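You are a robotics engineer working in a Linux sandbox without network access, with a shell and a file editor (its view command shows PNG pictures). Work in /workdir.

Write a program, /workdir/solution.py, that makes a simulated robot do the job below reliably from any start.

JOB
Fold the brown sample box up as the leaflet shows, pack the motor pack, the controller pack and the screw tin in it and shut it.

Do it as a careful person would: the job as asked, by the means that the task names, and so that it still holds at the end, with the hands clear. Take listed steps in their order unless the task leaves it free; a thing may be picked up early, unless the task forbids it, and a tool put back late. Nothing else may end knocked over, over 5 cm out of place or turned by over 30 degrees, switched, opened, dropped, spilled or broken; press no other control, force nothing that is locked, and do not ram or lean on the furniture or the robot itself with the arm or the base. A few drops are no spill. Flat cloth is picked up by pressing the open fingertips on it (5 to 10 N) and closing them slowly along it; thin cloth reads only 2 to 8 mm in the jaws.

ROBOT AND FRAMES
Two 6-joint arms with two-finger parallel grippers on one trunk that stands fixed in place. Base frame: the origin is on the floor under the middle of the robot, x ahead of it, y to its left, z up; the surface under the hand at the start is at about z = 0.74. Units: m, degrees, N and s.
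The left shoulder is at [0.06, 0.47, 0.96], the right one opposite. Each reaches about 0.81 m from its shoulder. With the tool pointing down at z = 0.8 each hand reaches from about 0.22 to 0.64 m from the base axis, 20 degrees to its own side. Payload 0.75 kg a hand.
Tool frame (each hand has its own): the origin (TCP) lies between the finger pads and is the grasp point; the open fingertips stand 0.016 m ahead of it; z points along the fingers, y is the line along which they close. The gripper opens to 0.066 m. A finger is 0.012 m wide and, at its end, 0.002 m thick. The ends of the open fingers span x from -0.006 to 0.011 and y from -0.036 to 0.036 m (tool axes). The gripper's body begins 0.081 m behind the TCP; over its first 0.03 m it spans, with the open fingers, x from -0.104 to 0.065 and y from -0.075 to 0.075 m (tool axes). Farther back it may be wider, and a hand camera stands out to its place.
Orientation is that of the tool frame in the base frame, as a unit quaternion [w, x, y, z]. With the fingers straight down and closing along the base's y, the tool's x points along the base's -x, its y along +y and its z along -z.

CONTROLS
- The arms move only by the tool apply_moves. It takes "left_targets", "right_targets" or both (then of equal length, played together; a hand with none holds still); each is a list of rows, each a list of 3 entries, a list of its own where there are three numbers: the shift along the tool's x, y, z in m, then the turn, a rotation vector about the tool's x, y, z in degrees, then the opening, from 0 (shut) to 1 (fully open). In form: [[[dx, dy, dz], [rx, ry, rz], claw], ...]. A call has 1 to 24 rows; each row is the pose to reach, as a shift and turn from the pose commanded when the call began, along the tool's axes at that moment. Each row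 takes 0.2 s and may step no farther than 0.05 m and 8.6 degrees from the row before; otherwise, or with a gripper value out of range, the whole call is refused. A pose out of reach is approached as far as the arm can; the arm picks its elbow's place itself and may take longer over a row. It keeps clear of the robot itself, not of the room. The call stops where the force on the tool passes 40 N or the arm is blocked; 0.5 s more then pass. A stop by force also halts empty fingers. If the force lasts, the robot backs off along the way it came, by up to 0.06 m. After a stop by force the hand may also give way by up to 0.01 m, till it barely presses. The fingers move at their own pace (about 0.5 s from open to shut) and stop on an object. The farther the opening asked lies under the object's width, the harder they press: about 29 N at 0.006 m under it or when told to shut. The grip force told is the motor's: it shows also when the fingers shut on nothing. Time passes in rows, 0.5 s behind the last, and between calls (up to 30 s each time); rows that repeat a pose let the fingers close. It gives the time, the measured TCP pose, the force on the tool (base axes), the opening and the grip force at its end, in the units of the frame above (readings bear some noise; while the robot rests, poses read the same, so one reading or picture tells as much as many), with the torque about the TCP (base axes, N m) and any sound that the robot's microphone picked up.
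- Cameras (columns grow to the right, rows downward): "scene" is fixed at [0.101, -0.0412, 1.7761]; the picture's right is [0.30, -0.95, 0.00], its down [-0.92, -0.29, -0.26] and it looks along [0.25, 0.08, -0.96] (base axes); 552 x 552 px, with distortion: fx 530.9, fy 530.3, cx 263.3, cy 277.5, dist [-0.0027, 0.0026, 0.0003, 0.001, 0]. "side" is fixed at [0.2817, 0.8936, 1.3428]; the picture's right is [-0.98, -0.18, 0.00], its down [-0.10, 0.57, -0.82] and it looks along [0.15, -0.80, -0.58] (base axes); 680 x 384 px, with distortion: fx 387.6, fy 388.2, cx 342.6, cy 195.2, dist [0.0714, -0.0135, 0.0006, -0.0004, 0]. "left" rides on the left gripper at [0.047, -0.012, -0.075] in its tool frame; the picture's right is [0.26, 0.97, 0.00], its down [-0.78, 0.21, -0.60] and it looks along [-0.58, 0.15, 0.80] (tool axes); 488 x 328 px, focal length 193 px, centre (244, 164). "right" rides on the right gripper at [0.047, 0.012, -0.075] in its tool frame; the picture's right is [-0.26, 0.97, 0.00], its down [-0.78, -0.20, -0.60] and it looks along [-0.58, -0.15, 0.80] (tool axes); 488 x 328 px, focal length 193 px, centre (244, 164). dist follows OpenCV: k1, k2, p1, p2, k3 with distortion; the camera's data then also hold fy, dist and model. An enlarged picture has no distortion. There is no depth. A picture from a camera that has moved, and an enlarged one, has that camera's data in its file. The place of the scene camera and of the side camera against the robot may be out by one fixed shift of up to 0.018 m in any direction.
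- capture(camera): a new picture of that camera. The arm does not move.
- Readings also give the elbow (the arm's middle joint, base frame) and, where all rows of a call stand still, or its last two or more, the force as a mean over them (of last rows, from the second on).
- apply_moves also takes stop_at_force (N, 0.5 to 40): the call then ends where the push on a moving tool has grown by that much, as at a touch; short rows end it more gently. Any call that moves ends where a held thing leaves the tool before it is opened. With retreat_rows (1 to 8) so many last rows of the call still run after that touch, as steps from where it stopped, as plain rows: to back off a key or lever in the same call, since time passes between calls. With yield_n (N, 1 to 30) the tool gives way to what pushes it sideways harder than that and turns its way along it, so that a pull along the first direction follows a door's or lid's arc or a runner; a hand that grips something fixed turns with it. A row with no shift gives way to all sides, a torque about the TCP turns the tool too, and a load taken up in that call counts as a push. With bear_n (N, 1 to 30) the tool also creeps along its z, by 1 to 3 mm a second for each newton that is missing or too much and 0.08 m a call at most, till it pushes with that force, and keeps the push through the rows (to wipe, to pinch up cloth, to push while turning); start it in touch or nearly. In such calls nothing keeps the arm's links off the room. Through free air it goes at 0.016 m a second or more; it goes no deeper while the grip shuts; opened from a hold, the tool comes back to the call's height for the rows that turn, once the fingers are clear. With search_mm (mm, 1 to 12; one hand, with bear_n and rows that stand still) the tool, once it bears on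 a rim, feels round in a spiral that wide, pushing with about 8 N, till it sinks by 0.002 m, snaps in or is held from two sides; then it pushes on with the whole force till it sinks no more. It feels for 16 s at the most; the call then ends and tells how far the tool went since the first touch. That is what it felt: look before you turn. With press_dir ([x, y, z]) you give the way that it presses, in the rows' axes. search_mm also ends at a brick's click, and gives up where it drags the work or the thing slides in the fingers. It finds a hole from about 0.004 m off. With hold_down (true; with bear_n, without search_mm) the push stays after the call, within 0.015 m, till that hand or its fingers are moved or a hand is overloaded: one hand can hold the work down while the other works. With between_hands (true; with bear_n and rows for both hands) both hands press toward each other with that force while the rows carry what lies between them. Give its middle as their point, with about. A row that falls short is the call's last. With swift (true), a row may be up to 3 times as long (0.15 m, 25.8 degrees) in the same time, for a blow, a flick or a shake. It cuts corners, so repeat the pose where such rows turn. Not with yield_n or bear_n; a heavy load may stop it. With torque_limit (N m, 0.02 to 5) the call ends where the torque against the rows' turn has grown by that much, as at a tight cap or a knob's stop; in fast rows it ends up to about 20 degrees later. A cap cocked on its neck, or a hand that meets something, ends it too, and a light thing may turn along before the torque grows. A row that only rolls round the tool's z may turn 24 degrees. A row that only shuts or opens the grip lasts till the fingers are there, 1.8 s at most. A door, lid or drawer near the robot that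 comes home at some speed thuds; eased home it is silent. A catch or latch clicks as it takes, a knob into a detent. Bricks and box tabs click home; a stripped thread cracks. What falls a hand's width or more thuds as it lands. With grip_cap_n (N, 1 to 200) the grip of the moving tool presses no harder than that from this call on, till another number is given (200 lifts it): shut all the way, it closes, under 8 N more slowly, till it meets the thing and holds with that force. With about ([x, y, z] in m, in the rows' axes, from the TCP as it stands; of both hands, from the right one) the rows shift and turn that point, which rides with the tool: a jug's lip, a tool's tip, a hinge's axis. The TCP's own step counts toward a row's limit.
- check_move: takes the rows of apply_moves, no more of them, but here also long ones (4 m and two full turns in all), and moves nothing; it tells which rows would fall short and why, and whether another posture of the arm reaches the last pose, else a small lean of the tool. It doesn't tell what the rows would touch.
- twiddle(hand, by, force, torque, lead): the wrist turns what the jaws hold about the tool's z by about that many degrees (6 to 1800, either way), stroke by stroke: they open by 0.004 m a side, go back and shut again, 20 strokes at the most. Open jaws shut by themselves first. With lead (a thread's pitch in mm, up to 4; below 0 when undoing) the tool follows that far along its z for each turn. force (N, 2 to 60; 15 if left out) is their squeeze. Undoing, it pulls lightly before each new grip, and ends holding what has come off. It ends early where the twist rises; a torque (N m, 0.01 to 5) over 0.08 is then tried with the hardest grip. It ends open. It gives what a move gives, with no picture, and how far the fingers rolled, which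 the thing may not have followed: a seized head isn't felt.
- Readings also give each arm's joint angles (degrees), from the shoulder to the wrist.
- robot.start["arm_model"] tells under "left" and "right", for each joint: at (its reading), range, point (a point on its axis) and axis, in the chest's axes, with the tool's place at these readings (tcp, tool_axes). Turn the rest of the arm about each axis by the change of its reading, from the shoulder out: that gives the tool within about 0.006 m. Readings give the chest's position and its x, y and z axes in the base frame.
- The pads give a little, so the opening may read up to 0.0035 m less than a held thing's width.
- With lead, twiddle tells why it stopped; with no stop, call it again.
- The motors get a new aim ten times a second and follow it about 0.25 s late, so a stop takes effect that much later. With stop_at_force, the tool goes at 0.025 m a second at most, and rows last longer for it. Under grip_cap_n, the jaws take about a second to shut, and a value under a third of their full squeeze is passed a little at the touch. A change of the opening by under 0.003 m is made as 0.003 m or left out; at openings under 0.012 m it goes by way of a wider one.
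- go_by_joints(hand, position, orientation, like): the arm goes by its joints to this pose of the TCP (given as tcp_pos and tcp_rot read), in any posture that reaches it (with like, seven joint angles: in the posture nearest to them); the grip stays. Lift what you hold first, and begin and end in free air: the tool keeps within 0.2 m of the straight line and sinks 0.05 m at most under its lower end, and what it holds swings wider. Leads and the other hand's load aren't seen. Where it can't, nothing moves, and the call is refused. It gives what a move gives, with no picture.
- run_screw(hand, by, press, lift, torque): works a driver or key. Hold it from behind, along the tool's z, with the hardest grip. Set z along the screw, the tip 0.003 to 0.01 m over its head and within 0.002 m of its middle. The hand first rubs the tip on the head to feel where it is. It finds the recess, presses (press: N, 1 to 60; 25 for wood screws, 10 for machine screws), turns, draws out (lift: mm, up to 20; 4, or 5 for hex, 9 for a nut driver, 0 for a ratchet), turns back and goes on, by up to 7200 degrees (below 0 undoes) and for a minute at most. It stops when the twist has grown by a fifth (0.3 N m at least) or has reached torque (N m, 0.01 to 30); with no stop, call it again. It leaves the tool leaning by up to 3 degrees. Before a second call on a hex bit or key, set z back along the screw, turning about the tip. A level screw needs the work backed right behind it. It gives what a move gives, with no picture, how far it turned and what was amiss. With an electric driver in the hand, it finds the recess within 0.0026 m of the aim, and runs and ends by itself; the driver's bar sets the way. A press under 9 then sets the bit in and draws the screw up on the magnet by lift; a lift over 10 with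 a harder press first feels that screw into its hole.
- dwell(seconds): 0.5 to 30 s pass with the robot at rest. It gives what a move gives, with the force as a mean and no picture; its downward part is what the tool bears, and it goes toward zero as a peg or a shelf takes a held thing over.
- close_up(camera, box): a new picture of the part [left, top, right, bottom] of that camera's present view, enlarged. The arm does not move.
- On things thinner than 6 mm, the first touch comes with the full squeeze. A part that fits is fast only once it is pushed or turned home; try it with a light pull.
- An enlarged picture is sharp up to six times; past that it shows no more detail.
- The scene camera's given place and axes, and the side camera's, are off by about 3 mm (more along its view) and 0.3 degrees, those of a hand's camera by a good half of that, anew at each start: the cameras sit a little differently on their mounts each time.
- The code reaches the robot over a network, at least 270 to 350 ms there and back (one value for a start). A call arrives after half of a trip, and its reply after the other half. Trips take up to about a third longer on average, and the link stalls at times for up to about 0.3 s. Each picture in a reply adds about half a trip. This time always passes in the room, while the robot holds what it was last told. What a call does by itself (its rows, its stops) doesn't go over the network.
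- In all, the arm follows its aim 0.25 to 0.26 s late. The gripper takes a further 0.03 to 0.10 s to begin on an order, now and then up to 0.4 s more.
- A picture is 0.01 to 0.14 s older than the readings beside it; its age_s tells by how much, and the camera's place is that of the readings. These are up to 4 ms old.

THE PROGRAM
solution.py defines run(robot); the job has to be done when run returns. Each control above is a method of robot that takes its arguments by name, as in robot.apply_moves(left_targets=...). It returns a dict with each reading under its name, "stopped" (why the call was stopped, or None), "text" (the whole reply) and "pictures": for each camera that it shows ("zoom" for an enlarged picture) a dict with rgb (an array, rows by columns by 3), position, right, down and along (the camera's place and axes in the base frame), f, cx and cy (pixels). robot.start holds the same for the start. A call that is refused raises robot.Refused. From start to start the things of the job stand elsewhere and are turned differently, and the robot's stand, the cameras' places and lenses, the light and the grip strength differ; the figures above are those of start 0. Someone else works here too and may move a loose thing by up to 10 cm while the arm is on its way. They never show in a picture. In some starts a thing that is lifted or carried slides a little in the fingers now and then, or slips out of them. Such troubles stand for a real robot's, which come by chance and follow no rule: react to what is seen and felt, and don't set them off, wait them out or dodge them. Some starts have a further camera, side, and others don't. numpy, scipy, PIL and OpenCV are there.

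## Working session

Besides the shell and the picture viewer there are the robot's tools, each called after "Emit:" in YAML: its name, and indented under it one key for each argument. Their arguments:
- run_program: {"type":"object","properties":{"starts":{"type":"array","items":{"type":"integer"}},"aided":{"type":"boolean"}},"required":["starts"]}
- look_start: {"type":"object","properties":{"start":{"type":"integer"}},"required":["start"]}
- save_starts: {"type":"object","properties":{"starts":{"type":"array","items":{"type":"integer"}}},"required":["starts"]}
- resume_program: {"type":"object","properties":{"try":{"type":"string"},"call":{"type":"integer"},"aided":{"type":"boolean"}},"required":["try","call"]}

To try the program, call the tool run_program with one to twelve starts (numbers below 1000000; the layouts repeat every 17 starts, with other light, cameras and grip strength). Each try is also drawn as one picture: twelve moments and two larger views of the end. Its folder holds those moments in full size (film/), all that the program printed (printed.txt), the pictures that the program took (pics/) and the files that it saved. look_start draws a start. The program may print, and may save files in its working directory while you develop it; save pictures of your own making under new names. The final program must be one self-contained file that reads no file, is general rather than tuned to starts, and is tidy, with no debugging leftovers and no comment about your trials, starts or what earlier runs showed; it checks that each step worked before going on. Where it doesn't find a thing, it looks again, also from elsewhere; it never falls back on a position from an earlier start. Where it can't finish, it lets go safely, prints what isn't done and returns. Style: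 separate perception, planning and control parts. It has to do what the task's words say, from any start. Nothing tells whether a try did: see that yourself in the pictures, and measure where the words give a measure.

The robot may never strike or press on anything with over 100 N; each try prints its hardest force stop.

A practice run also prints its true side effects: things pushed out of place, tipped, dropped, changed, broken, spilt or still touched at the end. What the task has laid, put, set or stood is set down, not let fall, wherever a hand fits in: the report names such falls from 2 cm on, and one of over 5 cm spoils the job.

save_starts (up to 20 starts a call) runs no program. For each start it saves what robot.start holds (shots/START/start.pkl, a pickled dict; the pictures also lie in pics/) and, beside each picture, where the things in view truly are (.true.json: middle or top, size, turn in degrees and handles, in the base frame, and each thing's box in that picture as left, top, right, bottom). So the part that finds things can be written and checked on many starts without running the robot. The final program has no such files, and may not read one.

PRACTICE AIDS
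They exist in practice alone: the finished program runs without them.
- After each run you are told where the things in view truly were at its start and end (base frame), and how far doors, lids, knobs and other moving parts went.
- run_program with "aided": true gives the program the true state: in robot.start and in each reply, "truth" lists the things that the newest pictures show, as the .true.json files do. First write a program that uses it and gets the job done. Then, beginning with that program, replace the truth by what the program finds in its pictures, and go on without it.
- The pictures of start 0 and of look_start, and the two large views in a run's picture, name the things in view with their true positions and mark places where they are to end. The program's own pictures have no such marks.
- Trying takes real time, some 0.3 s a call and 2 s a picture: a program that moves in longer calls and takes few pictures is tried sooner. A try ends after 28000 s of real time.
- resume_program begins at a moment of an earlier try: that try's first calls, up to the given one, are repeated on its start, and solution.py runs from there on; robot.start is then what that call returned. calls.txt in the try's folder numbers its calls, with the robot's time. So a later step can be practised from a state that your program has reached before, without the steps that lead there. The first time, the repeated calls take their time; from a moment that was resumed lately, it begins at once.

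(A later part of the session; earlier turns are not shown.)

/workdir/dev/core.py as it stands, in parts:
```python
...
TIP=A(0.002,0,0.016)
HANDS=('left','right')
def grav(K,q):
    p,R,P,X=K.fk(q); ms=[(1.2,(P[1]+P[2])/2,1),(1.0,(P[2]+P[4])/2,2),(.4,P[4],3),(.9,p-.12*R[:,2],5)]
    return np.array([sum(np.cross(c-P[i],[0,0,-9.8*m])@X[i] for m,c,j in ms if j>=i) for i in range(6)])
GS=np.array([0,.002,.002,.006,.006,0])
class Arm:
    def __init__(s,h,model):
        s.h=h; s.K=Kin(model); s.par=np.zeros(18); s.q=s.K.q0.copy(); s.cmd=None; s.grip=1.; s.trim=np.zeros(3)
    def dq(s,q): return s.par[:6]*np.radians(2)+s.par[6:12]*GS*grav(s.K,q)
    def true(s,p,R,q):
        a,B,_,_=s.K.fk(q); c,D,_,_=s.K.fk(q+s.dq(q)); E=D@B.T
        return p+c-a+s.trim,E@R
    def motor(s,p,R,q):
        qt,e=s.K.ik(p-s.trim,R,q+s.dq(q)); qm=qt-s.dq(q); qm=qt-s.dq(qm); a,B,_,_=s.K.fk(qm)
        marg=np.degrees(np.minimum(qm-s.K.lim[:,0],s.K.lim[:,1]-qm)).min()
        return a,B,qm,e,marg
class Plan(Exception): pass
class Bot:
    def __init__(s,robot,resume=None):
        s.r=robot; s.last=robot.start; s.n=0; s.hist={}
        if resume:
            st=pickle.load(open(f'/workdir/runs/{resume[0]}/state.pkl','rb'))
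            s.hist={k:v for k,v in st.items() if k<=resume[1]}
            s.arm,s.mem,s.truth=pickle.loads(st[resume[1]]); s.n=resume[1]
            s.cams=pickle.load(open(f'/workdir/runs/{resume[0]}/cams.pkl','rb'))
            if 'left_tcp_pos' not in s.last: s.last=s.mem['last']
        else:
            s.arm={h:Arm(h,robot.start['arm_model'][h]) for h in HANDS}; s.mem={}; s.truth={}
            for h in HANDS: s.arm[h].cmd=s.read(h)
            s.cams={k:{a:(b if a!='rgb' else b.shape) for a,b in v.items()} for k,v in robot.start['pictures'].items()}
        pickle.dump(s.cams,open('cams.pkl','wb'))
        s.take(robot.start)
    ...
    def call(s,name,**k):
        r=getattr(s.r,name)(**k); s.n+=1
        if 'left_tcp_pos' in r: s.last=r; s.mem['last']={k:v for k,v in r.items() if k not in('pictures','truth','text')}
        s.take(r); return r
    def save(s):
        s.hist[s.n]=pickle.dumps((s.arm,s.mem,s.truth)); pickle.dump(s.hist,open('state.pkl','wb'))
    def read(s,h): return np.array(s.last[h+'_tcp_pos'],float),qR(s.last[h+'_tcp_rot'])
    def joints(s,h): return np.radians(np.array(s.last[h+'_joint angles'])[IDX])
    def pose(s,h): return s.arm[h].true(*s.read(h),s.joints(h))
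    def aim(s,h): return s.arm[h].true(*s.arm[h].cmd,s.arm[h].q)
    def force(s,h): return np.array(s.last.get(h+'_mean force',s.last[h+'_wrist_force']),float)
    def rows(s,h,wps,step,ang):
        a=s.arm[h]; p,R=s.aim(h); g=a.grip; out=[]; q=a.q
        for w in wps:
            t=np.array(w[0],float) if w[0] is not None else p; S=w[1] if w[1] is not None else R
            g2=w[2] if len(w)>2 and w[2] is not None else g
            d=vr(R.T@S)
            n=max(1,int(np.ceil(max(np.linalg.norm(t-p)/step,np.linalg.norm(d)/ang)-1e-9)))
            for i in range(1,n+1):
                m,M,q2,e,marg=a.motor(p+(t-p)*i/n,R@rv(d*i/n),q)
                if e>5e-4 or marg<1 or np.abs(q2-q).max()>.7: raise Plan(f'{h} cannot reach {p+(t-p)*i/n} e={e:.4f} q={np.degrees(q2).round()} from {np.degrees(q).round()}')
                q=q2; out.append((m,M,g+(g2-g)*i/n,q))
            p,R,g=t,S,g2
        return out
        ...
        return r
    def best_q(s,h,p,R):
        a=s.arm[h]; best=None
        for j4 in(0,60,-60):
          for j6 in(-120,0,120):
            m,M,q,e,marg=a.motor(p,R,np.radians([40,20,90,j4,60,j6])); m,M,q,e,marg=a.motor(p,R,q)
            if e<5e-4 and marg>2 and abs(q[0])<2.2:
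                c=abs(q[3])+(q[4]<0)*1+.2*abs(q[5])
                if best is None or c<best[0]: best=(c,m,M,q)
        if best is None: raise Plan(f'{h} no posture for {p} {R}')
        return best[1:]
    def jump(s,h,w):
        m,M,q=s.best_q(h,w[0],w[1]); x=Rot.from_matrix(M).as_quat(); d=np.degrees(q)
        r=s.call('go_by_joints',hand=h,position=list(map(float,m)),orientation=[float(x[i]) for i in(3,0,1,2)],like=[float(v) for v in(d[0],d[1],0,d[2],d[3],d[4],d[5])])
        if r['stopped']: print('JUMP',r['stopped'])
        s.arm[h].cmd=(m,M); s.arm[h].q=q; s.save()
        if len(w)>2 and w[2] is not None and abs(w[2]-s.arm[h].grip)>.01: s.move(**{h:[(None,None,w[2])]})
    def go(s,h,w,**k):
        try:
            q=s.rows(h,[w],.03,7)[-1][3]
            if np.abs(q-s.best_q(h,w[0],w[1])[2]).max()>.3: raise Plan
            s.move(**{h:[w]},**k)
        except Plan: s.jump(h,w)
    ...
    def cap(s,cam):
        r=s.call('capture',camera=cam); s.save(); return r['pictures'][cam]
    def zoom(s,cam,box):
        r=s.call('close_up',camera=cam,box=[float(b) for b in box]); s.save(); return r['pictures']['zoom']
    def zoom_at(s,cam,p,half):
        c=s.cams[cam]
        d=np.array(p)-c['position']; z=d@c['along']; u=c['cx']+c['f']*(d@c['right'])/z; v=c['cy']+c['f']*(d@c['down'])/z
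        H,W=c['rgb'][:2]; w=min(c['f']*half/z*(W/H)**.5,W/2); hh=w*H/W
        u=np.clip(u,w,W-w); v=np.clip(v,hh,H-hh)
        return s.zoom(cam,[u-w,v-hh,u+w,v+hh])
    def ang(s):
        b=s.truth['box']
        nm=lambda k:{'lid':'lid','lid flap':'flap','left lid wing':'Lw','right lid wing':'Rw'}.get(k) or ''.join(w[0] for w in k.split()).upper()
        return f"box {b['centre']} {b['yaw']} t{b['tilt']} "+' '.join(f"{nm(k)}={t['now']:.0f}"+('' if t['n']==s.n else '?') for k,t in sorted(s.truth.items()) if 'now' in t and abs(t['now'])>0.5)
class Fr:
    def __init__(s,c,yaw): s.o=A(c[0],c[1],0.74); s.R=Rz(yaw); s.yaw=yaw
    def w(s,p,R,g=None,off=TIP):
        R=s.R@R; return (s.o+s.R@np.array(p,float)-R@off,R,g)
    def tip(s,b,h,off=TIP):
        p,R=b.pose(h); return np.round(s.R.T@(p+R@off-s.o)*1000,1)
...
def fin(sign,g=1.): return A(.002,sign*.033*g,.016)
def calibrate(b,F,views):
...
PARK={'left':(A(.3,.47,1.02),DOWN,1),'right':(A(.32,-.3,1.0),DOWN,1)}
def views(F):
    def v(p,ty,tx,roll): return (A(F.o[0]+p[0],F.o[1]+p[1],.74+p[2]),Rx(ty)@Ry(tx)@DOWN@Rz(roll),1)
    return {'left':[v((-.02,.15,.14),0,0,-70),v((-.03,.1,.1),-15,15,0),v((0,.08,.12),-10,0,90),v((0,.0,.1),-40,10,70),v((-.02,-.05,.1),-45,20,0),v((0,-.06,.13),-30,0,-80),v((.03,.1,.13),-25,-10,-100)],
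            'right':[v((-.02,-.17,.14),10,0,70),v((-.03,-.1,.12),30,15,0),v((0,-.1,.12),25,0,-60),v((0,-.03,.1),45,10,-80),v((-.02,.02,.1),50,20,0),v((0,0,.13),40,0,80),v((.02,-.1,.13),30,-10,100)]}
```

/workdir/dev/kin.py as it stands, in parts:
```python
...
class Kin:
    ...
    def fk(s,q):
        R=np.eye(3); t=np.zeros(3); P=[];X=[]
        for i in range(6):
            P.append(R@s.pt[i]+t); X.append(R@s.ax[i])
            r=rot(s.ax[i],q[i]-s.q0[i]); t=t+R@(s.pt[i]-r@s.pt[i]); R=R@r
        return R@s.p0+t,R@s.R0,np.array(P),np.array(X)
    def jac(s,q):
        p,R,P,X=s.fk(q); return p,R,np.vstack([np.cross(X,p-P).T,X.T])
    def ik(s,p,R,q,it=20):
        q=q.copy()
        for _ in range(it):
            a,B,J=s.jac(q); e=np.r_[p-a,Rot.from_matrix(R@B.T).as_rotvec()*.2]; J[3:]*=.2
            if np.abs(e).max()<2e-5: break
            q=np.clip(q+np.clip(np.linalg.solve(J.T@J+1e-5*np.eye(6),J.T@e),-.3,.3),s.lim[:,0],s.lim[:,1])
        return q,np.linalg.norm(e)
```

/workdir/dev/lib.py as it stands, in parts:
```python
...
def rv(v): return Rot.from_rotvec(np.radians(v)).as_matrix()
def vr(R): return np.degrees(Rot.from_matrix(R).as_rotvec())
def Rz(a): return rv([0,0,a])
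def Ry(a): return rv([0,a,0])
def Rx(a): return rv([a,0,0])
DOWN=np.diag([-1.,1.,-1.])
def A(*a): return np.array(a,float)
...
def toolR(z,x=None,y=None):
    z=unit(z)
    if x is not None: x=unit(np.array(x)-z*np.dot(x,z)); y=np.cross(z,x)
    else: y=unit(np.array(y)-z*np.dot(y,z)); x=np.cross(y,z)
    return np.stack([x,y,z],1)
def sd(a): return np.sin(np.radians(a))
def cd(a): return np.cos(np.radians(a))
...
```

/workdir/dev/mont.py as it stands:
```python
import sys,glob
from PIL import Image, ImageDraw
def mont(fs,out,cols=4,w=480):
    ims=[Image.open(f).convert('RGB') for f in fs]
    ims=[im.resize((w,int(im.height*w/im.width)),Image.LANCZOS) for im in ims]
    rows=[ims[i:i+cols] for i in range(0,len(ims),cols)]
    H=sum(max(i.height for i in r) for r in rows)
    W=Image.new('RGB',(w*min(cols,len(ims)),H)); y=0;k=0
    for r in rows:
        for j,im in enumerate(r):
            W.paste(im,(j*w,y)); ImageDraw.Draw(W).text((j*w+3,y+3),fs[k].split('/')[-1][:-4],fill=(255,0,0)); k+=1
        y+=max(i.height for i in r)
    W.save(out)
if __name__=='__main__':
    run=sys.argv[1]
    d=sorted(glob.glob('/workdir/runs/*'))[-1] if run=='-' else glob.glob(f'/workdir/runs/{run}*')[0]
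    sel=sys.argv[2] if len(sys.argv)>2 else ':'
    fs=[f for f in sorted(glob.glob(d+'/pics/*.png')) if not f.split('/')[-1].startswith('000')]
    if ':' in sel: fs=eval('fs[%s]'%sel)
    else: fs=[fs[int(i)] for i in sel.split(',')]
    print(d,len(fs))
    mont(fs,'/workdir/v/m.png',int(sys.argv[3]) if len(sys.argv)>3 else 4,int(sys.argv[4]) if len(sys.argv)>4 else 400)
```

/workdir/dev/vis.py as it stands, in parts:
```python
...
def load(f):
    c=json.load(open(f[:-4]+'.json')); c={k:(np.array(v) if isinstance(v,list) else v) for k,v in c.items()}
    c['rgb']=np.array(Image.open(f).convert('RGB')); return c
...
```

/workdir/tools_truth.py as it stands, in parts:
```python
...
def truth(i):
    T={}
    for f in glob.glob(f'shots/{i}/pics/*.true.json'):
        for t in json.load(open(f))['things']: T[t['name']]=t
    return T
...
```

```bash
cd /workdir; python3 dev/mont.py 006 -4: 2 730
```

```text
/workdir/runs/006_start0 4
```

View /workdir/v/m.png

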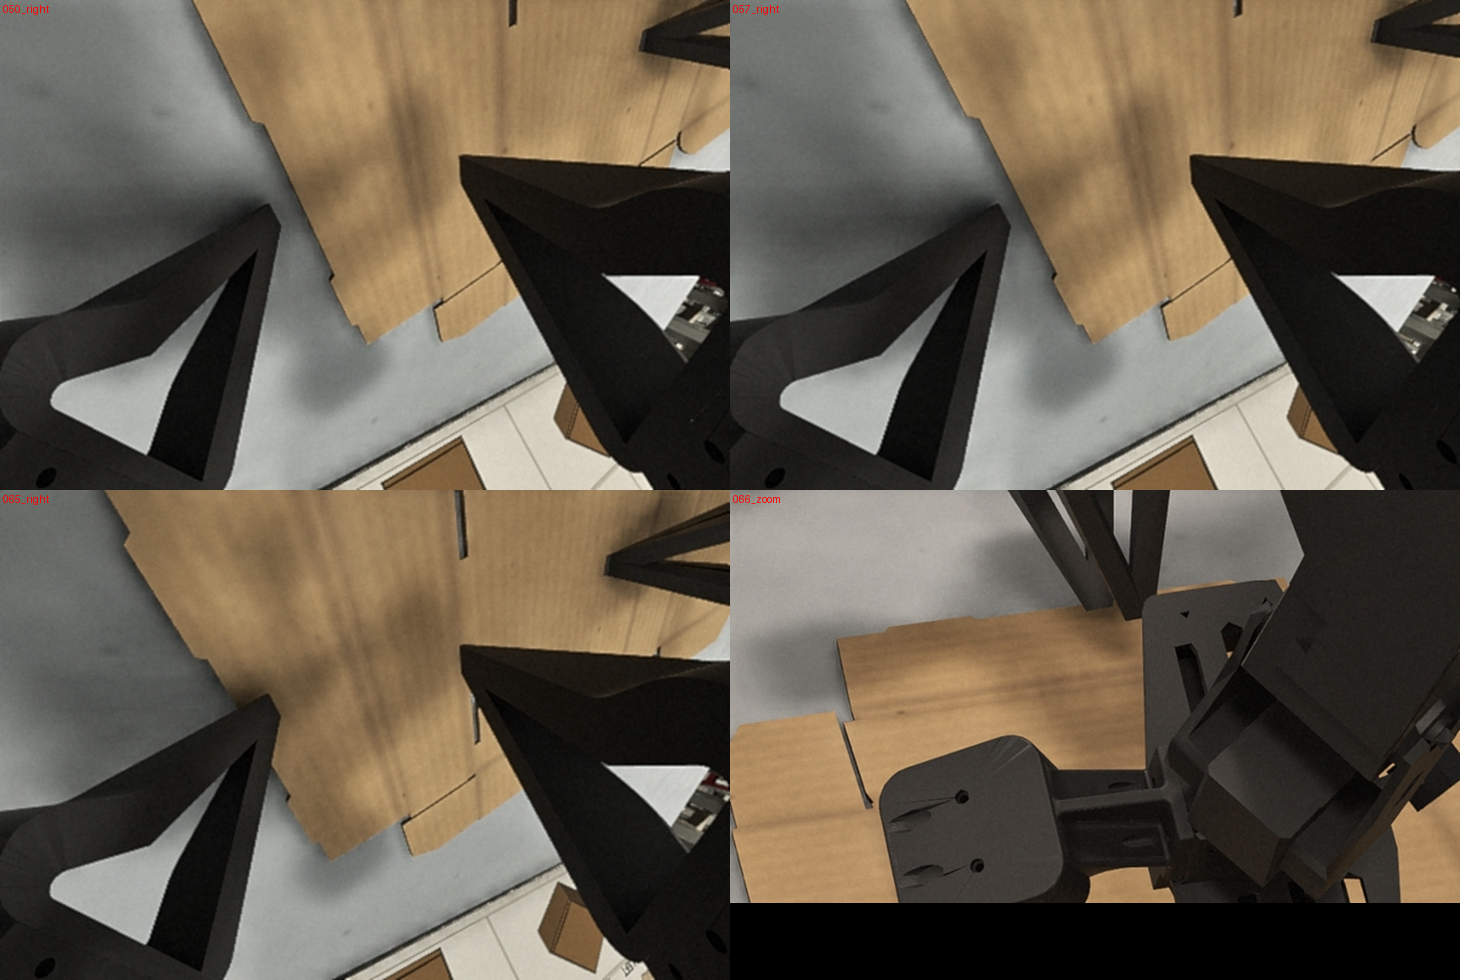

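```bash
cd /workdir; python3 - <<'E'
import re
s=open('dev/core.py').read()
s=s.replace("s.trim=np.zeros(3)\n","""s.trim=np.zeros(3); s.s=np.zeros(6); s.lag=np.zeros(6); s.F=np.zeros(3); s.off=TIP
    def lead(s,q,side,F,comp=1.):
        g=grav(s.K,q); p,R,P,X=s.K.fk(q)
        fr=np.radians([.25,.15+.055*abs(g[1]),.4,.1,.14,.3]); bias=np.radians(-.115)*g*[0,1,1,0,0,0]
        return q+bias+fr*side*comp+s.lag+np.cross(X,p+R@s.off-P)@F/KP
""")
s=s.replace("class Arm:","KP=np.array([120,220,140,80,80,20.])\nclass Arm:")
s=s.replace("def aim(s,h): return s.arm[h].true(*s.arm[h].cmd,s.arm[h].q)","def aim(s,h): a=s.arm[h]; return a.true(*a.K.fk(a.q)[:2],a.q)")
a=s.index("    def rows(s"); b=s.index("    def best_q")
s=s[:a]+'''    def rows(s,h,wps,step,ang,comp=1.):
        a=s.arm[h]; p,R=s.aim(h); g=a.grip; out=[]; q=a.q; side=a.s; F=a.F
        for w in wps:
            t=np.array(w[0],float) if w[0] is not None else p; S=w[1] if w[1] is not None else R
            g2=w[2] if len(w)>2 and w[2] is not None else g
            F2=np.array(w[3],float) if len(w)>3 and w[3] is not None else F
            d=vr(R.T@S)
            n=max(1,int(np.ceil(max(np.linalg.norm(t-p)/step,np.linalg.norm(d)/ang,np.linalg.norm(F2-F)/4)-1e-9)))
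            for i in range(1,n+1):
                m,M,q2,e,marg=a.motor(p+(t-p)*i/n,R@rv(d*i/n),q)
                if e>5e-4 or marg<1 or np.abs(q2-q).max()>.7: raise Plan(f'{h} cannot reach {p+(t-p)*i/n} e={e:.4f} q={np.degrees(q2).round()} from {np.degrees(q).round()}')
                side=np.clip(side+(q2-q)/np.radians(.08),-1,1); q=q2; Fi=F+(F2-F)*i/n
                m,M=a.K.fk(a.lead(q,side,Fi,comp))[:2]
                out.append((m,M,g+(g2-g)*i/n,q,side,Fi))
            p,R,g,F=t,S,g2,F2
        return out
    def move(s,step=0.025,ang=6,hold=0,comp=1.,**kw):
        P={h:s.rows(h,kw.pop(h),min(step,.033),min(ang,6.5),comp) for h in HANDS if h in kw}
        N=max(len(v) for v in P.values())+hold
        for h in P: P[h]+=[P[h][-1]]*(N-len(P[h]))
        for i in range(0,N,24):
            a={}
            for h in P:
                p0,R0=s.arm[h].cmd
                a[h+'_targets']=[[list(map(float,R0.T@(p-p0))),list(map(float,vr(R0.T@R))),float(np.clip(g,0,1))] for p,R,g,*_ in P[h][i:i+24]]
            r=s.call('apply_moves',**a,**kw)
            for h in P:
                a=s.arm[h]; p,R,a.grip,a.q,a.s,a.F=P[h][i:i+24][-1]; a.cmd=(p,R)
            if r['stopped']:
                print('STOP',s.n,r['stopped'])
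                for h in P: a=s.arm[h]; a.cmd=s.read(h); a.q=s.mq(h); a.F=np.zeros(3); a.s=np.zeros(6)
                s.save(); return r
            s.save()
        return r
    def mq(s,h): return s.arm[h].K.ik(*s.read(h),s.joints(h))[0]
    def learn(s,h,gain=.8):
        a=s.arm[h]; a.lag=a.lag+gain*(a.q-s.mq(h))*[1,1,1,0,0,0]
    def err(s,h,off=TIP):
        p,R=s.pose(h); c,C=s.aim(h); return np.round((p+R@off-c-C@off)*1000,1)
'''+s[b:]
s=s.replace("s.arm[h].cmd=(m,M); s.arm[h].q=q; s.save()","s.arm[h].cmd=(m,M); s.arm[h].q=q; s.arm[h].s=np.zeros(6); s.save()")
s=s.replace("def w(s,p,R,g=None,off=TIP):\n        R=s.R@R; return (s.o+s.R@np.array(p,float)-R@off,R,g)","def w(s,p,R,g=None,off=TIP,F=None):\n        R=s.R@R; return (s.o+s.R@np.array(p,float)-R@off,R,g,None if F is None else s.R@np.array(F,float))")
open('dev/core.py','w').write(s)
E
cat > /tmp/c.py <<'E'
import sys,glob; sys.path.insert(0,'dev')
from core import *
am=pickle.load(open('shots/0/start.pkl','rb'))['arm_model']
L=pickle.load(open('runs/007_start0/id.pkl','rb'))
for h in HANDS:
    K=Kin(am[h])
    for k in range(4):
        E=[e for e in L if e[0]==h and e[1]==k]; D=np.array([e[3]-e[4] for e in E]); T=np.array([-K.jac(e[4])[2].T@np.r_[e[6],e[7]] for e in E])
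        print(h,k,[round(np.polyfit(D[:,i],T[:,i],1)[0]) for i in range(6)], T.std(0).round(2))
E
python3 /tmp/c.py
cat > solution.py <<'E'
import sys; sys.path.insert(0,'/workdir/dev')
from core import *
def run(robot):
    b=Bot(robot)
    t=b.truth['box']; F=Fr(t['centre'],t['yaw'])
    for h in HANDS: b.jump(h,PARK[h])
    F=b.mem['F']=calibrate(b,F,views(F)); print(F.o,F.yaw)
    b.save(); print('CAL',b.n)
    RL=toolR([0,-sd(30),-cd(30)],x=[-1,0,0])
    RR=toolR([0,sd(30),-cd(30)],x=[-1,0,0]); o=b.arm['right'].off=fin(-1)
    b.go('left',F.w([0,.03,.1],RL,0)); b.go('right',F.w([0,-.19,.1],RR,1,o))
    print(b.err('left'),b.err('right'))
    b.move(left=[F.w([0,.03,.015],RL)],right=[F.w([0,-.186,.012],RR,1,o)])
    print(b.err('left'),b.err('right'))
    b.move(left=[F.w([0,.03,.002],RL),F.w([0,.03,.002],RL,F=[0,0,-10])],right=[F.w([0,-.186,.006],RR,1,o)],step=.005,hold=2)
    print(b.err('left'),b.err('right'),b.force('left')); print('HOLD',b.n)
    for y,z,f in ((-.186,.001,0),(-.183,.001,0),(-.18,.001,0),(-.179,.001,2),(-.179,.001,4),(-.179,.003,4),(-.179,.006,4),(-.179,.01,4),(-.178,.015,4),(-.177,.02,4),(-.174,.03,4)):
        b.move(right=[F.w([0,y,z],RR,1,o,F=[0,f,0])],hold=2)
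        print(y,z,f,'L',F.tip(b,'left'),'R',F.tip(b,'right',o),b.force('right'),b.ang())
        if z in(.003,.03): b.cap('right')
E
```

```text
left 0 [4, 48, 52, 53, 14, 7] [0.12 0.32 0.45 0.15 0.13 0.06]
left 1 [6, 61, 56, 19, 12, 7] [0.21 0.59 0.47 0.09 0.14 0.06]
left 2 [36, 66, 50, -12, 18, 4] [0.25 0.67 0.54 0.13 0.1  0.05]
left 3 [40, 53, 71, 4, 19, 2] [0.23 0.6  0.49 0.08 0.2  0.05]
right 0 [14, 51, 52, 14, -5, 8] [0.12 0.35 0.43 0.14 0.14 0.06]
right 1 [15, 67, 94, 8, 15, 5] [0.19 0.61 0.53 0.09 0.15 0.05]
right 2 [64, 84, 85, -12, 25, 8] [0.34 0.73 0.7  0.14 0.15 0.07]
right 3 [30, 69, 57, 11, 18, 6] [0.18 0.64 0.5  0.08 0.14 0.06]
```

Emit:
run_program:
  starts: [0]
  aided: true

```text
start 0: the program ran to its end; ended at 91 s after 48 calls; force stops 0; side effects: sample box is still touched; picture: runs/008_start0/film.png
truly, at the start (base frame, m): brown sample box middle [0.382, 0.159, 0.741], turned 25.0 degrees; motor pack middle [0.466, -0.169, 0.751], turned -46.0 degrees; brown sample box inside top [0.381, 0.16, 0.743], turned 25.0 degrees; controller pack middle [0.306, -0.26, 0.75], turned -6.0 degrees; screw tin middle [0.634, -0.077, 0.75], turned 50.0 degrees; brown sample box left front ear middle [0.32, 0.017, 0.741], turned to -0.0 degrees (shut 90.0, open 0.0); brown sample box left side middle [0.276, 0.11, 0.741], turned to 0.0 degrees (shut 90.0, open 0.0); brown sample box front wall middle [0.424, 0.067, 0.741], turned to -0.0 degrees (shut 90.0, open 0.0); brown sample box wall top middle [0.436, 0.041, 0.741], turned to -0.0 degrees (shut 90.0, open 0.0); brown sample box inner wall middle [0.448, 0.016, 0.741], turned to -0.0 degrees (shut 90.0, open 0.0); brown sample box left back ear middle [0.234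, 0.201, 0.741], turned to 0.0 degrees (shut 90.0, open 0.0); brown sample box back wall middle [0.339, 0.25, 0.741], turned to -0.0 degrees (shut 90.0, open 0.0); brown sample box right front ear middle [0.53, 0.114, 0.741], turned to -0.0 degrees (shut 90.0, open 0.0); brown sample box right side middle [0.487, 0.207, 0.741], turned to 0.0 degrees (shut 90.0, open 0.0); brown sample box right back ear middle [0.445, 0.299, 0.741], turned to 0.0 degrees (shut 90.0, open 0.0); brown sample box left lid wing middle [0.202, 0.296, 0.741], turned to 0.0 degrees (shut 90.0, open 0.0)
truly, at the end (base frame, m): brown sample box middle [0.383, 0.158, 0.741], turned 25.0 degrees; motor pack middle [0.466, -0.169, 0.751], turned -46.0 degrees; brown sample box inside top [0.382, 0.159, 0.743], turned 25.0 degrees; controller pack middle [0.306, -0.26, 0.75], turned -6.0 degrees; screw tin middle [0.634, -0.077, 0.75], turned 50.0 degrees; brown sample box back wall middle [0.34, 0.25, 0.741], turned to 0.0 degrees (shut 90.0, open 0.0); brown sample box wall top middle [0.437, 0.041, 0.742], turned to -0.0 degrees (shut 90.0, open 0.0); brown sample box inner wall middle [0.448, 0.016, 0.742], turned to -0.0 degrees (shut 90.0, open 0.0); brown sample box front wall middle [0.425, 0.066, 0.742], turned to 0.4 degrees (shut 90.0, open 0.0); brown sample box right side middle [0.488, 0.207, 0.742], turned to 0.0 degrees (shut 90.0, open 0.0); brown sample box left side middle [0.277, 0.109, 0.742], turned to 0.0 degrees (shut 90.0, open 0.0); brown sample box right back ear middle [0.445, 0.298, 0.742], turned to 0.0 degrees (shut 90.0, open 0.0); brown sample box left back ear middle [0.235, 0.2, 0.742], turned to 0.0 degrees (shut 90.0, open 0.0); brown sample box left front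 ear middle [0.32, 0.016, 0.742], turned to 0.0 degrees (shut 90.0, open 0.0); brown sample box right front ear middle [0.531, 0.114, 0.742], turned to 0.0 degrees (shut 90.0, open 0.0); brown sample box lid middle [0.3, 0.337, 0.741], turned to -0.0 degrees (shut 90.0, open 0.0)
truly, parts that move: brown sample box left front ear turns from 90 (shut) to 0 (open) degrees: -0 at the start, -0 to -0 on the way, 0 at the end; brown sample box left side turns from 90 (shut) to 0 (open) degrees: 0 at the start, 0 to 0 on the way, 0 at the end; brown sample box front wall turns from 90 (shut) to 0 (open) degrees: -0 at the start, -0 to 0.4 on the way, 0.4 at the end; brown sample box wall top turns from 90 (shut) to 0 (open) degrees: -0 at the start, -0 to -0 on the way, -0 at the end; brown sample box inner wall turns from 90 (shut) to 0 (open) degrees: -0 at the start, -0 to -0 on the way, -0 at the end; brown sample box left back ear turns from 90 (shut) to 0 (open) degrees: 0 at the start, 0 to 0 on the way, 0 at the end; brown sample box back wall turns from 90 (shut) to 0 (open) degrees: -0 at the start, -0 to -0 on the way, 0 at the end; brown sample box right front ear turns from 90 (shut) to 0 (open) degrees: -0 at the start, -0 to -0 on the way, 0 at the end
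right no posture for [0.362 0.179 0.84 ] [[-0.9397  0.     -0.342 ]
 [-0.262   0.6428  0.7198]
 [ 0.2198  0.766  -0.604 ]]
bad view right (np.int64(142), np.float64(0.3030954273349747))
calib chi 1.5705920164141278 12 [ 0.4  0.1  0.1 -0.9 -0.4 -0.8  0.  -0.3  0.2  0.4 -0.8  0.  -0.6 -1.   1.1  0.1  0.7  0.2 -0.5  0.1 -0.2  1.3  0.4 -1.2  0.   0.  -0.3 -0.2 -0.7  0.   0.8 -0.3  0.4  0.1 -2.4 -0.1  0.2  0.6  0.2]
[0.3821 0.1593 0.74  ] 25.06510476915899
CAL 31
[ 0.4 -0.3 -0.3] [-1.7 -1.9 -0. ]
[ 0.5 -0.8  1.4] [-0.7 -1.3  0.8]
[ 0.4 -0.9  0.8] [-0.7 -0.8 -1.1] [-1.94  2.22 14.22]
HOLD 35
-0.186 0.001 0 L [-0.1 29.   2.8] R [   0.2 -186.2    1.4] [-5.73 -5.7   1.14] box [0.382, 0.158, 0.741] 25.0 t0 
-0.183 0.001 0 L [-0.1 29.   2.8] R [   0.4 -183.8    1.5] [-3.02 -3.42  1.35] box [0.382, 0.158, 0.741] 25.0 t0 
-0.18 0.001 0 L [-0.1 29.   2.8] R [   0.6 -181.4    0.7] [-6.65 -6.25  1.92] box [0.382, 0.158, 0.741] 25.0 t0 
-0.179 0.001 2 L [-0.1 29.   2.8] R [  -0.6 -180.2    0.8] [-2.38 -4.5   0.46] box [0.382, 0.158, 0.741] 25.0 t0 
-0.179 0.001 4 L [-0.  29.1  2.8] R [   1.1 -180.1    0.9] [ 2.2  -2.27  0.74] box [0.382, 0.158, 0.741] 25.0 t0 
-0.179 0.003 4 L [-0.1 29.   2.8] R [  -3.  -165.1    9.6] [ 5.52  4.27 -2.4 ] box [0.382, 0.158, 0.741] 25.0 t0 
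-0.179 0.006 4 L [-0.1 29.   2.8] R [  -3.8 -164.9   11.2] [ 6.53  6.62 -2.57] box [0.383, 0.158, 0.741] 25.0 t0 
-0.179 0.01 4 L [-0.1 29.   2.8] R [  -5.2 -165.2   13.8] [ 7.14  6.91 -2.43] box [0.383, 0.158, 0.741] 25.0 t0 
-0.178 0.015 4 L [-0.1 29.   2.8] R [  -3.7 -164.7   22.2] [-0.63 -0.61 -1.77] box [0.383, 0.158, 0.741] 25.0 t0 
-0.177 0.02 4 L [-0.1 29.   2.8] R [  -4.4 -164.8   23.1] [ 0.34  0.31 -2.37] box [0.383, 0.158, 0.741] 25.0 t0 
-0.174 0.03 4 L [-0.1 29.   2.8] R [  -2.4 -161.4   36. ] [-0.45 -0.73 -2.09] box [0.383, 0.158, 0.741] 25.0 t0
```

```bash
cd /workdir; cat > solution.py <<'E'
import sys; sys.path.insert(0,'/workdir/dev')
from core import *
def run(robot):
    b=Bot(robot,('008_start0',35)); F=b.mem['F']
    o=fin(-1)
    for tilt,f,fz,rise in((8,5,0,1),(30,8,-2,1),(55,8,-4,0),(55,14,-4,0),(8,10,0,1)):
        RR=toolR([0,sd(tilt),-cd(tilt)],x=[-1,0,0])
        w=lambda y,z,fy=0,fz=0:F.w([-.015,y,z],RR,1,o,F=[0,fy,fz])
        b.move(right=[w(-.19,.025),w(-.186,.008)]); b.learn('right')
        b.move(right=[w(-.186,.001),w(-.1795,.0005),w(-.1795,.0005,f,fz)],step=.002,hold=2)
        print(tilt,f,'push R',F.tip(b,'right',o),b.force('right'),b.ang())
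        for z in((.002,.004,.008,.016) if rise else ()):
            b.move(right=[w(-.1795,z,f,fz)],step=.0005,comp=.6)
            print('   ',z,F.tip(b,'right',o),b.force('right'),b.ang())
        if not rise: b.zoom('right',[100,80,300,214])
        p=F.tip(b,'right',o)/1000
        b.move(right=[w(-.195,p[2]+.004)],step=.01); print('  rel',b.ang())
E
```

```text
(no output)
```

Emit:
resume_program:
  try: "008_start0"
  call: 35
  aided: true

```text
start 0: the program crashed; ended at 74 s after 0 calls; force stops 0; side effects: sample box is still touched; picture: runs/009_start0/film.png
truly, at the start (base frame, m): brown sample box middle [0.382, 0.159, 0.741], turned 25.0 degrees; motor pack middle [0.466, -0.169, 0.751], turned -46.0 degrees; brown sample box inside top [0.381, 0.16, 0.743], turned 25.0 degrees; controller pack middle [0.306, -0.26, 0.75], turned -6.0 degrees; screw tin middle [0.634, -0.077, 0.75], turned 50.0 degrees; brown sample box left front ear middle [0.32, 0.017, 0.741], turned to -0.0 degrees (shut 90.0, open 0.0); brown sample box left side middle [0.276, 0.11, 0.741], turned to 0.0 degrees (shut 90.0, open 0.0); brown sample box front wall middle [0.424, 0.067, 0.741], turned to -0.0 degrees (shut 90.0, open 0.0); brown sample box wall top middle [0.436, 0.041, 0.741], turned to -0.0 degrees (shut 90.0, open 0.0); brown sample box inner wall middle [0.448, 0.016, 0.741], turned to -0.0 degrees (shut 90.0, open 0.0); brown sample box left back ear middle [0.234, 0.201, 0.741], turned to 0.0 degrees (shut 90.0, open 0.0); brown sample box back wall middle [0.339, 0.25, 0.741], turned to -0.0 degrees (shut 90.0, open 0.0); brown sample box right front ear middle [0.53, 0.114, 0.741], turned to -0.0 degrees (shut 90.0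, open 0.0); brown sample box right side middle [0.487, 0.207, 0.741], turned to 0.0 degrees (shut 90.0, open 0.0); brown sample box right back ear middle [0.445, 0.299, 0.741], turned to 0.0 degrees (shut 90.0, open 0.0); brown sample box left lid wing middle [0.202, 0.296, 0.741], turned to 0.0 degrees (shut 90.0, open 0.0)
truly, at the end (base frame, m): brown sample box middle [0.382, 0.158, 0.741], turned 25.0 degrees; motor pack middle [0.466, -0.169, 0.751], turned -46.0 degrees; brown sample box inside top [0.382, 0.159, 0.743], turned 25.0 degrees; controller pack middle [0.306, -0.26, 0.75], turned -6.0 degrees; screw tin middle [0.634, -0.077, 0.75], turned 50.0 degrees; brown sample box inner wall middle [0.448, 0.016, 0.742], turned to -0.0 degrees (shut 90.0, open 0.0); brown sample box wall top middle [0.437, 0.041, 0.742], turned to -0.0 degrees (shut 90.0, open 0.0); brown sample box back wall middle [0.34, 0.25, 0.741], turned to 0.0 degrees (shut 90.0, open 0.0); brown sample box front wall middle [0.425, 0.066, 0.742], turned to 0.0 degrees (shut 90.0, open 0.0); brown sample box right side middle [0.488, 0.207, 0.742], turned to 0.0 degrees (shut 90.0, open 0.0); brown sample box left side middle [0.277, 0.109, 0.742], turned to 0.0 degrees (shut 90.0, open 0.0); brown sample box right back ear middle [0.445, 0.298, 0.742], turned to 0.0 degrees (shut 90.0, open 0.0); brown sample box left back ear middle [0.235, 0.2, 0.742], turned to 0.0 degrees (shut 90.0, open 0.0); brown sample box right front ear middle [0.531, 0.114, 0.742], turned to 0.0 degrees (shut 90.0, open 0.0); brown sample box left front ear middle [0.32, 0.016, 0.742], turned to 0.0 degrees (shut 90.0, open 0.0); brown sample box lid middle [0.299, 0.337, 0.741], turned to -0.0 degrees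 (shut 90.0, open 0.0)
truly, parts that move: brown sample box left front ear turns from 90 (shut) to 0 (open) degrees: -0 at the start, -0 to -0 on the way, 0 at the end; brown sample box left side turns from 90 (shut) to 0 (open) degrees: 0 at the start, 0 to 0 on the way, 0 at the end; brown sample box front wall turns from 90 (shut) to 0 (open) degrees: -0 at the start, -0 to -0 on the way, 0 at the end; brown sample box wall top turns from 90 (shut) to 0 (open) degrees: -0 at the start, -0 to -0 on the way, -0 at the end; brown sample box inner wall turns from 90 (shut) to 0 (open) degrees: -0 at the start, -0 to -0 on the way, -0 at the end; brown sample box left back ear turns from 90 (shut) to 0 (open) degrees: 0 at the start, 0 to 0 on the way, 0 at the end; brown sample box back wall turns from 90 (shut) to 0 (open) degrees: -0 at the start, -0 to -0 on the way, 0 at the end; brown sample box right front ear turns from 90 (shut) to 0 (open) degrees: -0 at the start, -0 to -0 on the way, 0 at the end
Traceback (most recent call last):
  File "solution.py", line 9, in run
    b.move(right=[w(-.19,.025),w(-.186,.008)]); b.learn('right')
    ~~~~~~^^^^^^^^^^^^^^^^^^^^^^^^^^^^^^^^^^^^
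  File "/workdir/dev/core.py", line 75, in move
    P={h:s.rows(h,kw.pop(h),min(step,.033),min(ang,6.5),comp) for h in HANDS if h in kw}
         ~~~~~~^^^^^^^^^^^^^^^^^^^^^^^^^^^^^^^^^^^^^^^^^^^^^^
  File "/workdir/dev/core.py", line 68, in rows
    if e>5e-4 or marg<1 or np.abs(q2-q).max()>.7: raise Plan(f'{h} cannot reach {p+(t-p)*i/n} e={e:.4f} q={np.degrees(q2).round()} from {np.degrees(q).round()}')
                                                  ^^^^^^^^^^^^^^^^^^^^^^^^^^^^^^^^^^^^^^^^^^^^^^^^^^^^^^^^^^^^^^^^^^^^^^^^^^^^^^^^^^^^^^^^^^^^^^^^^^^^^^^^^^^^^^^
core.Plan: right cannot reach [0.4362 0.0129 0.7684] e=0.0040 q=[51. 70. 28.  5. 79. 26.] from [50. 68. 29.  5. 79. 26.]
```

```bash
cd /workdir; cat > dev/dry.py <<'E'
# dry run: checks reach of a scripted experiment without the simulator
import sys,os,pickle,runpy,io,contextlib; sys.path.insert(0,'/workdir/dev')
import core; from core import *
class Fake:
    def __init__(s,i): 
        s.start=pickle.load(open(f'/workdir/shots/{i}/start.pkl','rb'))
        import json; s.start['truth']=json.load(open(f'/workdir/shots/{i}/pics/000_scene.true.json'))['things']
def call(s,name,**k):
    s.n+=1; return {'stopped':None,'text':'','pictures':{c:None for c in('left','right','scene','side','zoom')}}
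Bot.call=call; Bot.save=lambda s:None
Bot.read=lambda s,h:s.arm[h].K.fk(s.arm[h].q)[:2]; Bot.joints=lambda s,h:s.arm[h].q
core.calibrate=lambda b,F,v:F
os.makedirs('/tmp/dry',exist_ok=True); os.chdir('/tmp/dry')
out=io.StringIO()
try:
    with contextlib.redirect_stdout(sys.stdout if '-v' in sys.argv else out): runpy.run_path('/workdir/solution.py')['run'](Fake(int(sys.argv[1]) if len(sys.argv)>1 else 0))
    print('dry ok')
except Exception as e:
    import traceback; tb=traceback.extract_tb(e.__traceback__); print([(t.filename.split('/')[-1],t.lineno) for t in tb[3:]],repr(e)); print(out.getvalue()[-300:])
E
sed -i 's/F.w(\[-.015,y,z\]/F.w([-.078,y,z]/' solution.py; python3 dev/dry.py 0
```

```text
dry ok
```

Emit:
resume_program:
  try: "008_start0"
  call: 35
  aided: true

```text
start 0: the program ran to its end; ended at 140 s after 29 calls; force stops 0; side effects: sample box is still touched; picture: runs/010_start0/film.png
truly, at the start (base frame, m): brown sample box middle [0.382, 0.159, 0.741], turned 25.0 degrees; motor pack middle [0.466, -0.169, 0.751], turned -46.0 degrees; brown sample box inside top [0.381, 0.16, 0.743], turned 25.0 degrees; controller pack middle [0.306, -0.26, 0.75], turned -6.0 degrees; screw tin middle [0.634, -0.077, 0.75], turned 50.0 degrees; brown sample box left front ear middle [0.32, 0.017, 0.741], turned to -0.0 degrees (shut 90.0, open 0.0); brown sample box left side middle [0.276, 0.11, 0.741], turned to 0.0 degrees (shut 90.0, open 0.0); brown sample box front wall middle [0.424, 0.067, 0.741], turned to -0.0 degrees (shut 90.0, open 0.0); brown sample box wall top middle [0.436, 0.041, 0.741], turned to -0.0 degrees (shut 90.0, open 0.0); brown sample box inner wall middle [0.448, 0.016, 0.741], turned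 to -0.0 degrees (shut 90.0, open 0.0); brown sample box left back ear middle [0.234, 0.201, 0.741], turned to 0.0 degrees (shut 90.0, open 0.0); brown sample box back wall middle [0.339, 0.25, 0.741], turned to -0.0 degrees (shut 90.0, open 0.0); brown sample box right front ear middle [0.53, 0.114, 0.741], turned to -0.0 degrees (shut 90.0, open 0.0); brown sample box right side middle [0.487, 0.207, 0.741], turned to 0.0 degrees (shut 90.0, open 0.0); brown sample box right back ear middle [0.445, 0.299, 0.741], turned to 0.0 degrees (shut 90.0, open 0.0); brown sample box left lid wing middle [0.202, 0.296, 0.741], turned to 0.0 degrees (shut 90.0, open 0.0)
truly, at the end (base frame, m): brown sample box middle [0.383, 0.159, 0.741], turned 25.0 degrees; motor pack middle [0.466, -0.169, 0.751], turned -46.0 degrees; brown sample box inside top [0.382, 0.161, 0.743], turned 25.0 degrees; controller pack middle [0.306, -0.26, 0.75], turned -6.0 degrees; screw tin middle [0.634, -0.077, 0.75], turned 50.0 degrees; brown sample box back wall middle [0.341, 0.251, 0.741], turned to 0.0 degrees (shut 90.0, open 0.0); brown sample box left front ear middle [0.32, 0.018, 0.742], turned to 0.0 degrees (shut 90.0, open 0.0); brown sample box inner wall middle [0.448, 0.017, 0.742], turned to 0.8 degrees (shut 90.0, open 0.0); brown sample box wall top middle [0.437, 0.042, 0.742], turned to 0.6 degrees (shut 90.0, open 0.0); brown sample box front wall middle [0.425, 0.067, 0.742], turned to 0.0 degrees (shut 90.0, open 0.0); brown sample box right side middle [0.488, 0.207, 0.742], turned to 0.0 degrees (shut 90.0, open 0.0); brown sample box left side middle [0.277, 0.111, 0.742], turned to 0.0 degrees (shut 90.0, open 0.0); brown sample box right back ear middle [0.446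, 0.299, 0.742], turned to 0.0 degrees (shut 90.0, open 0.0); brown sample box left back ear middle [0.235, 0.202, 0.742], turned to 0.0 degrees (shut 90.0, open 0.0); brown sample box lid middle [0.301, 0.338, 0.742], turned to -0.0 degrees (shut 90.0, open 0.0); brown sample box right front ear middle [0.531, 0.114, 0.742], turned to -0.0 degrees (shut 90.0, open 0.0)
truly, parts that move: brown sample box left front ear turns from 90 (shut) to 0 (open) degrees: -0 at the start, -0 to -0 on the way, 0 at the end; brown sample box left side turns from 90 (shut) to 0 (open) degrees: 0 at the start, 0 to 0 on the way, 0 at the end; brown sample box front wall turns from 90 (shut) to 0 (open) degrees: -0 at the start, -0 to 5.9 on the way, 0 at the end; brown sample box wall top turns from 90 (shut) to 0 (open) degrees: -0 at the start, -0 to 4.2 on the way, 0.6 at the end; brown sample box inner wall turns from 90 (shut) to 0 (open) degrees: -0 at the start, -0 to 3.6 on the way, 0.8 at the end; brown sample box left back ear turns from 90 (shut) to 0 (open) degrees: 0 at the start, 0 to 0 on the way, 0 at the end; brown sample box back wall turns from 90 (shut) to 0 (open) degrees: -0 at the start, -0 to -0 on the way, 0 at the end; brown sample box right front ear turns from 90 (shut) to 0 (open) degrees: -0 at the start, -0 to -0 on the way, -0 at the end
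8 5 push R [ -78.4 -179.1   -0.8] [-0.84 -6.06  2.11] box [0.382, 0.158, 0.741] 25.0 t0 
    0.002 [ -78.3 -179.1    0.2] [ 2.9 -1.5 -2.3] box [0.382, 0.158, 0.741] 25.0 t0 
    0.004 [ -78.2 -179.1    0.5] [ 1.8 -1.3 -2.4] box [0.383, 0.158, 0.741] 25.0 t0 FW=1
    0.008 [ -78.5 -179.     1.9] [ 1.8 -1.8 -3.1] box [0.383, 0.158, 0.741] 25.0 t0 FW=2
    0.016 [ -78.3 -178.7   10.4] [ 2.6 -0.6 -2.9] box [0.383, 0.158, 0.741] 25.0 t0 FW=4 IW=2 WT=2
  rel box [0.383, 0.158, 0.741] 25.0 t0 IW=1 WT=1
30 8 push R [ -79.3 -178.1   -0.1] [-1.61 -9.65  4.64] box [0.383, 0.158, 0.741] 25.0 t0 IW=1 WT=1
    0.002 [ -80.  -177.7    0.9] [ 3.5 -2.7 -2.1] box [0.383, 0.158, 0.741] 25.0 t0 FW=1 IW=1 WT=1
    0.004 [ -80.1 -177.5    1.2] [ 3.6 -1.8 -2.3] box [0.383, 0.158, 0.741] 25.0 t0 FW=1 IW=1 WT=1
    0.008 [ -80.3 -177.3    4.1] [ 5.6 -1.1 -2.4] box [0.382, 0.158, 0.741] 25.0 t0 FW=3 IW=1 WT=1
    0.016 [ -80.7 -176.5   11.3] [ 5.7  0.2 -2.9] box [0.382, 0.158, 0.741] 25.0 t0 FW=5 IW=2 WT=3
  rel box [0.382, 0.158, 0.741] 25.0 t0 IW=1 WT=1
55 8 push R [ -75.7 -180.2    1.1] [-0.86 -7.54  7.24] box [0.382, 0.158, 0.741] 25.0 t0 IW=1 WT=1
  rel box [0.382, 0.158, 0.741] 25.0 t0 IW=1 WT=1
55 14 push R [ -84.5 -163.6    1.3] [ 0.16 -7.58  3.89] box [0.382, 0.158, 0.741] 25.0 t0 FW=4 IW=2 WT=2
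  rel box [0.382, 0.158, 0.741] 25.0 t0 FW=1 IW=1 WT=1
8 10 push R [ -78.8 -178.     1.1] [ 0.   -9.54  1.45] box [0.382, 0.158, 0.741] 25.0 t0 FW=1 IW=1 WT=1
    0.002 [ -78.8 -177.9    1.6] [ 2.3 -7.4 -2.5] box [0.382, 0.158, 0.741] 25.0 t0 FW=1 IW=1 WT=1
    0.004 [ -78.7 -177.7    2.1] [ 3.1 -6.1 -2.3] box [0.382, 0.159, 0.741] 24.0 t0 FW=2 IW=1 WT=1
    0.008 [ -78.8 -177.3    4.5] [ 3.  -5.4 -2.6] box [0.383, 0.159, 0.741] 24.0 t0 FW=3 IW=1 WT=1
    0.016 [ -78.  -176.1   14.3] [ 2.5 -3.5 -2.1] box [0.383, 0.159, 0.741] 25.0 t0 FW=6 IW=4 WT=4
  rel box [0.383, 0.159, 0.741] 25.0 t0 IW=1 WT=1
```

```bash
cd /workdir; cat > solution.py <<'E'
import sys; sys.path.insert(0,'/workdir/dev')
from core import *
def run(robot):
    b=Bot(robot,('008_start0',31)); F=b.mem['F']
    RR=toolR([0,sd(40),-cd(40)],x=[-1,0,0])
    b.go('right',F.w([-.03,-.04,.1],RR,0)); b.move(right=[F.w([-.03,-.04,.012],RR)])
    b.move(right=[F.w([-.03,-.04,.002],RR),F.w([-.03,-.04,.002],RR,F=[0,0,-10])],step=.005)
    RL=Rx(-20)@Ry(10)@DOWN@Rz(90); sg=1 if RL[0,1]>0 else -1; o=b.arm['left'].off=fin(sg)
    Y=.04
    w=lambda x,z,f=(0,0,0):F.w([x,Y,z],RL,1,o,F=f)
    b.go('left',w(.15,.1)); b.move(left=[w(.148,.01)]); b.learn('left')
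    b.move(left=[w(.147,.002),w(.141,.0015),w(.141,.0015,(-6,0,0))],step=.002,hold=2)
    print('push',F.tip(b,'left',o),b.force('left'),b.ang())
    L=.0495
    def arc(t,f=0,gap=0):
        u=A(cd(t),sd(t)); n=A(sd(t),-cd(t))
        d=np.interp(t,[20,60],[0,.012])
        if t<80: p=A(.0915,.0015)+L*u+.0015*n*(t>0)-d*A(sd(10),cd(10))
        else: p=A(.0915,.0015)+(L-.012)*u+.0015*n
        return w(p[0]+gap,p[1],(-f*u[0],0,-f*u[1]*0))
    for a,c in((0,10),(10,25),(25,45)):
        b.move(left=[arc(t,np.interp(t,[25,45],[6,2])) for t in np.linspace(a,c,6)[1:]],step=.0006 if a==0 else .002)
        print(c,F.tip(b,'left',o),b.force('left'),b.ang())
    b.move(left=[arc(t) for t in(50,55,60)],step=.003); print(60,F.tip(b,'left',o),b.force('left'),b.ang())
    cur=60
    for top in(90,120,150):
        b.move(left=[arc(t) for t in np.arange(cur,top+1,5)],step=.005); print(top,F.tip(b,'left',o),b.force('left'),b.ang())
        b.move(left=[arc(t) for t in np.arange(top,44,-5)],step=.005); print('  back',F.tip(b,'left',o),b.ang())
        b.call('dwell',seconds=10); print('  10s',b.ang()); cur=45
    b.zoom_at('side',F.P([0.05,0,0]),.15); b.cap('left')
E
python3 dev/dry.py 0
```

```text
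[('core.py', 68)] Plan('right cannot reach [0.3781 0.1019 0.7643] e=0.0000 q=[52. 70. 38. 39. 60. 11.] from [52. 67. 39. 39. 61. 12.]')
```

```bash
cd /workdir; cat > /tmp/r.py <<'E'
import numpy as np
# max horizontal wrist distance from shoulder as function of wrist height (J2<=68)
for tilt in (0,15,30,45,55):
  for zt in (0,0.05,.1):
    zw=.74+zt+.216*np.cos(np.radians(tilt))-.96
    a=np.radians(68); e=np.array([.3*np.sin(a)+.0595*np.cos(a),.3*np.cos(a)-.0595*np.sin(a)])
    r=e[0]+np.sqrt(.09-(zw-e[1])**2)
    print(tilt,zt,'wrist r',round(r,3),'tip r',round(r+.216*np.sin(np.radians(tilt)),3))
E
python3 /tmp/r.py; sed -i 's/RR=toolR(\[0,sd(40),-cd(40)\],x=\[-1,0,0\])/RR=toolR([.45*sd(40),.9*sd(40),-cd(40)],x=[-1,0,0])/; s/\[-.03,-.04,/[-.04,-.055,/g' solution.py; python3 dev/dry.py 0
```

```text
0 0 wrist r 0.594 tip r 0.594
0 0.05 wrist r 0.6 tip r 0.6
0 0.1 wrist r 0.598 tip r 0.598
15 0 wrist r 0.593 tip r 0.648
15 0.05 wrist r 0.6 tip r 0.656
15 0.1 wrist r 0.599 tip r 0.655
30 0 wrist r 0.587 tip r 0.695
30 0.05 wrist r 0.598 tip r 0.706
30 0.1 wrist r 0.6 tip r 0.708
45 0 wrist r 0.573 tip r 0.726
45 0.05 wrist r 0.591 tip r 0.744
45 0.1 wrist r 0.599 tip r 0.752
55 0 wrist r 0.558 tip r 0.735
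55 0.05 wrist r 0.582 tip r 0.759
55 0.1 wrist r 0.596 tip r 0.773
dry ok
```

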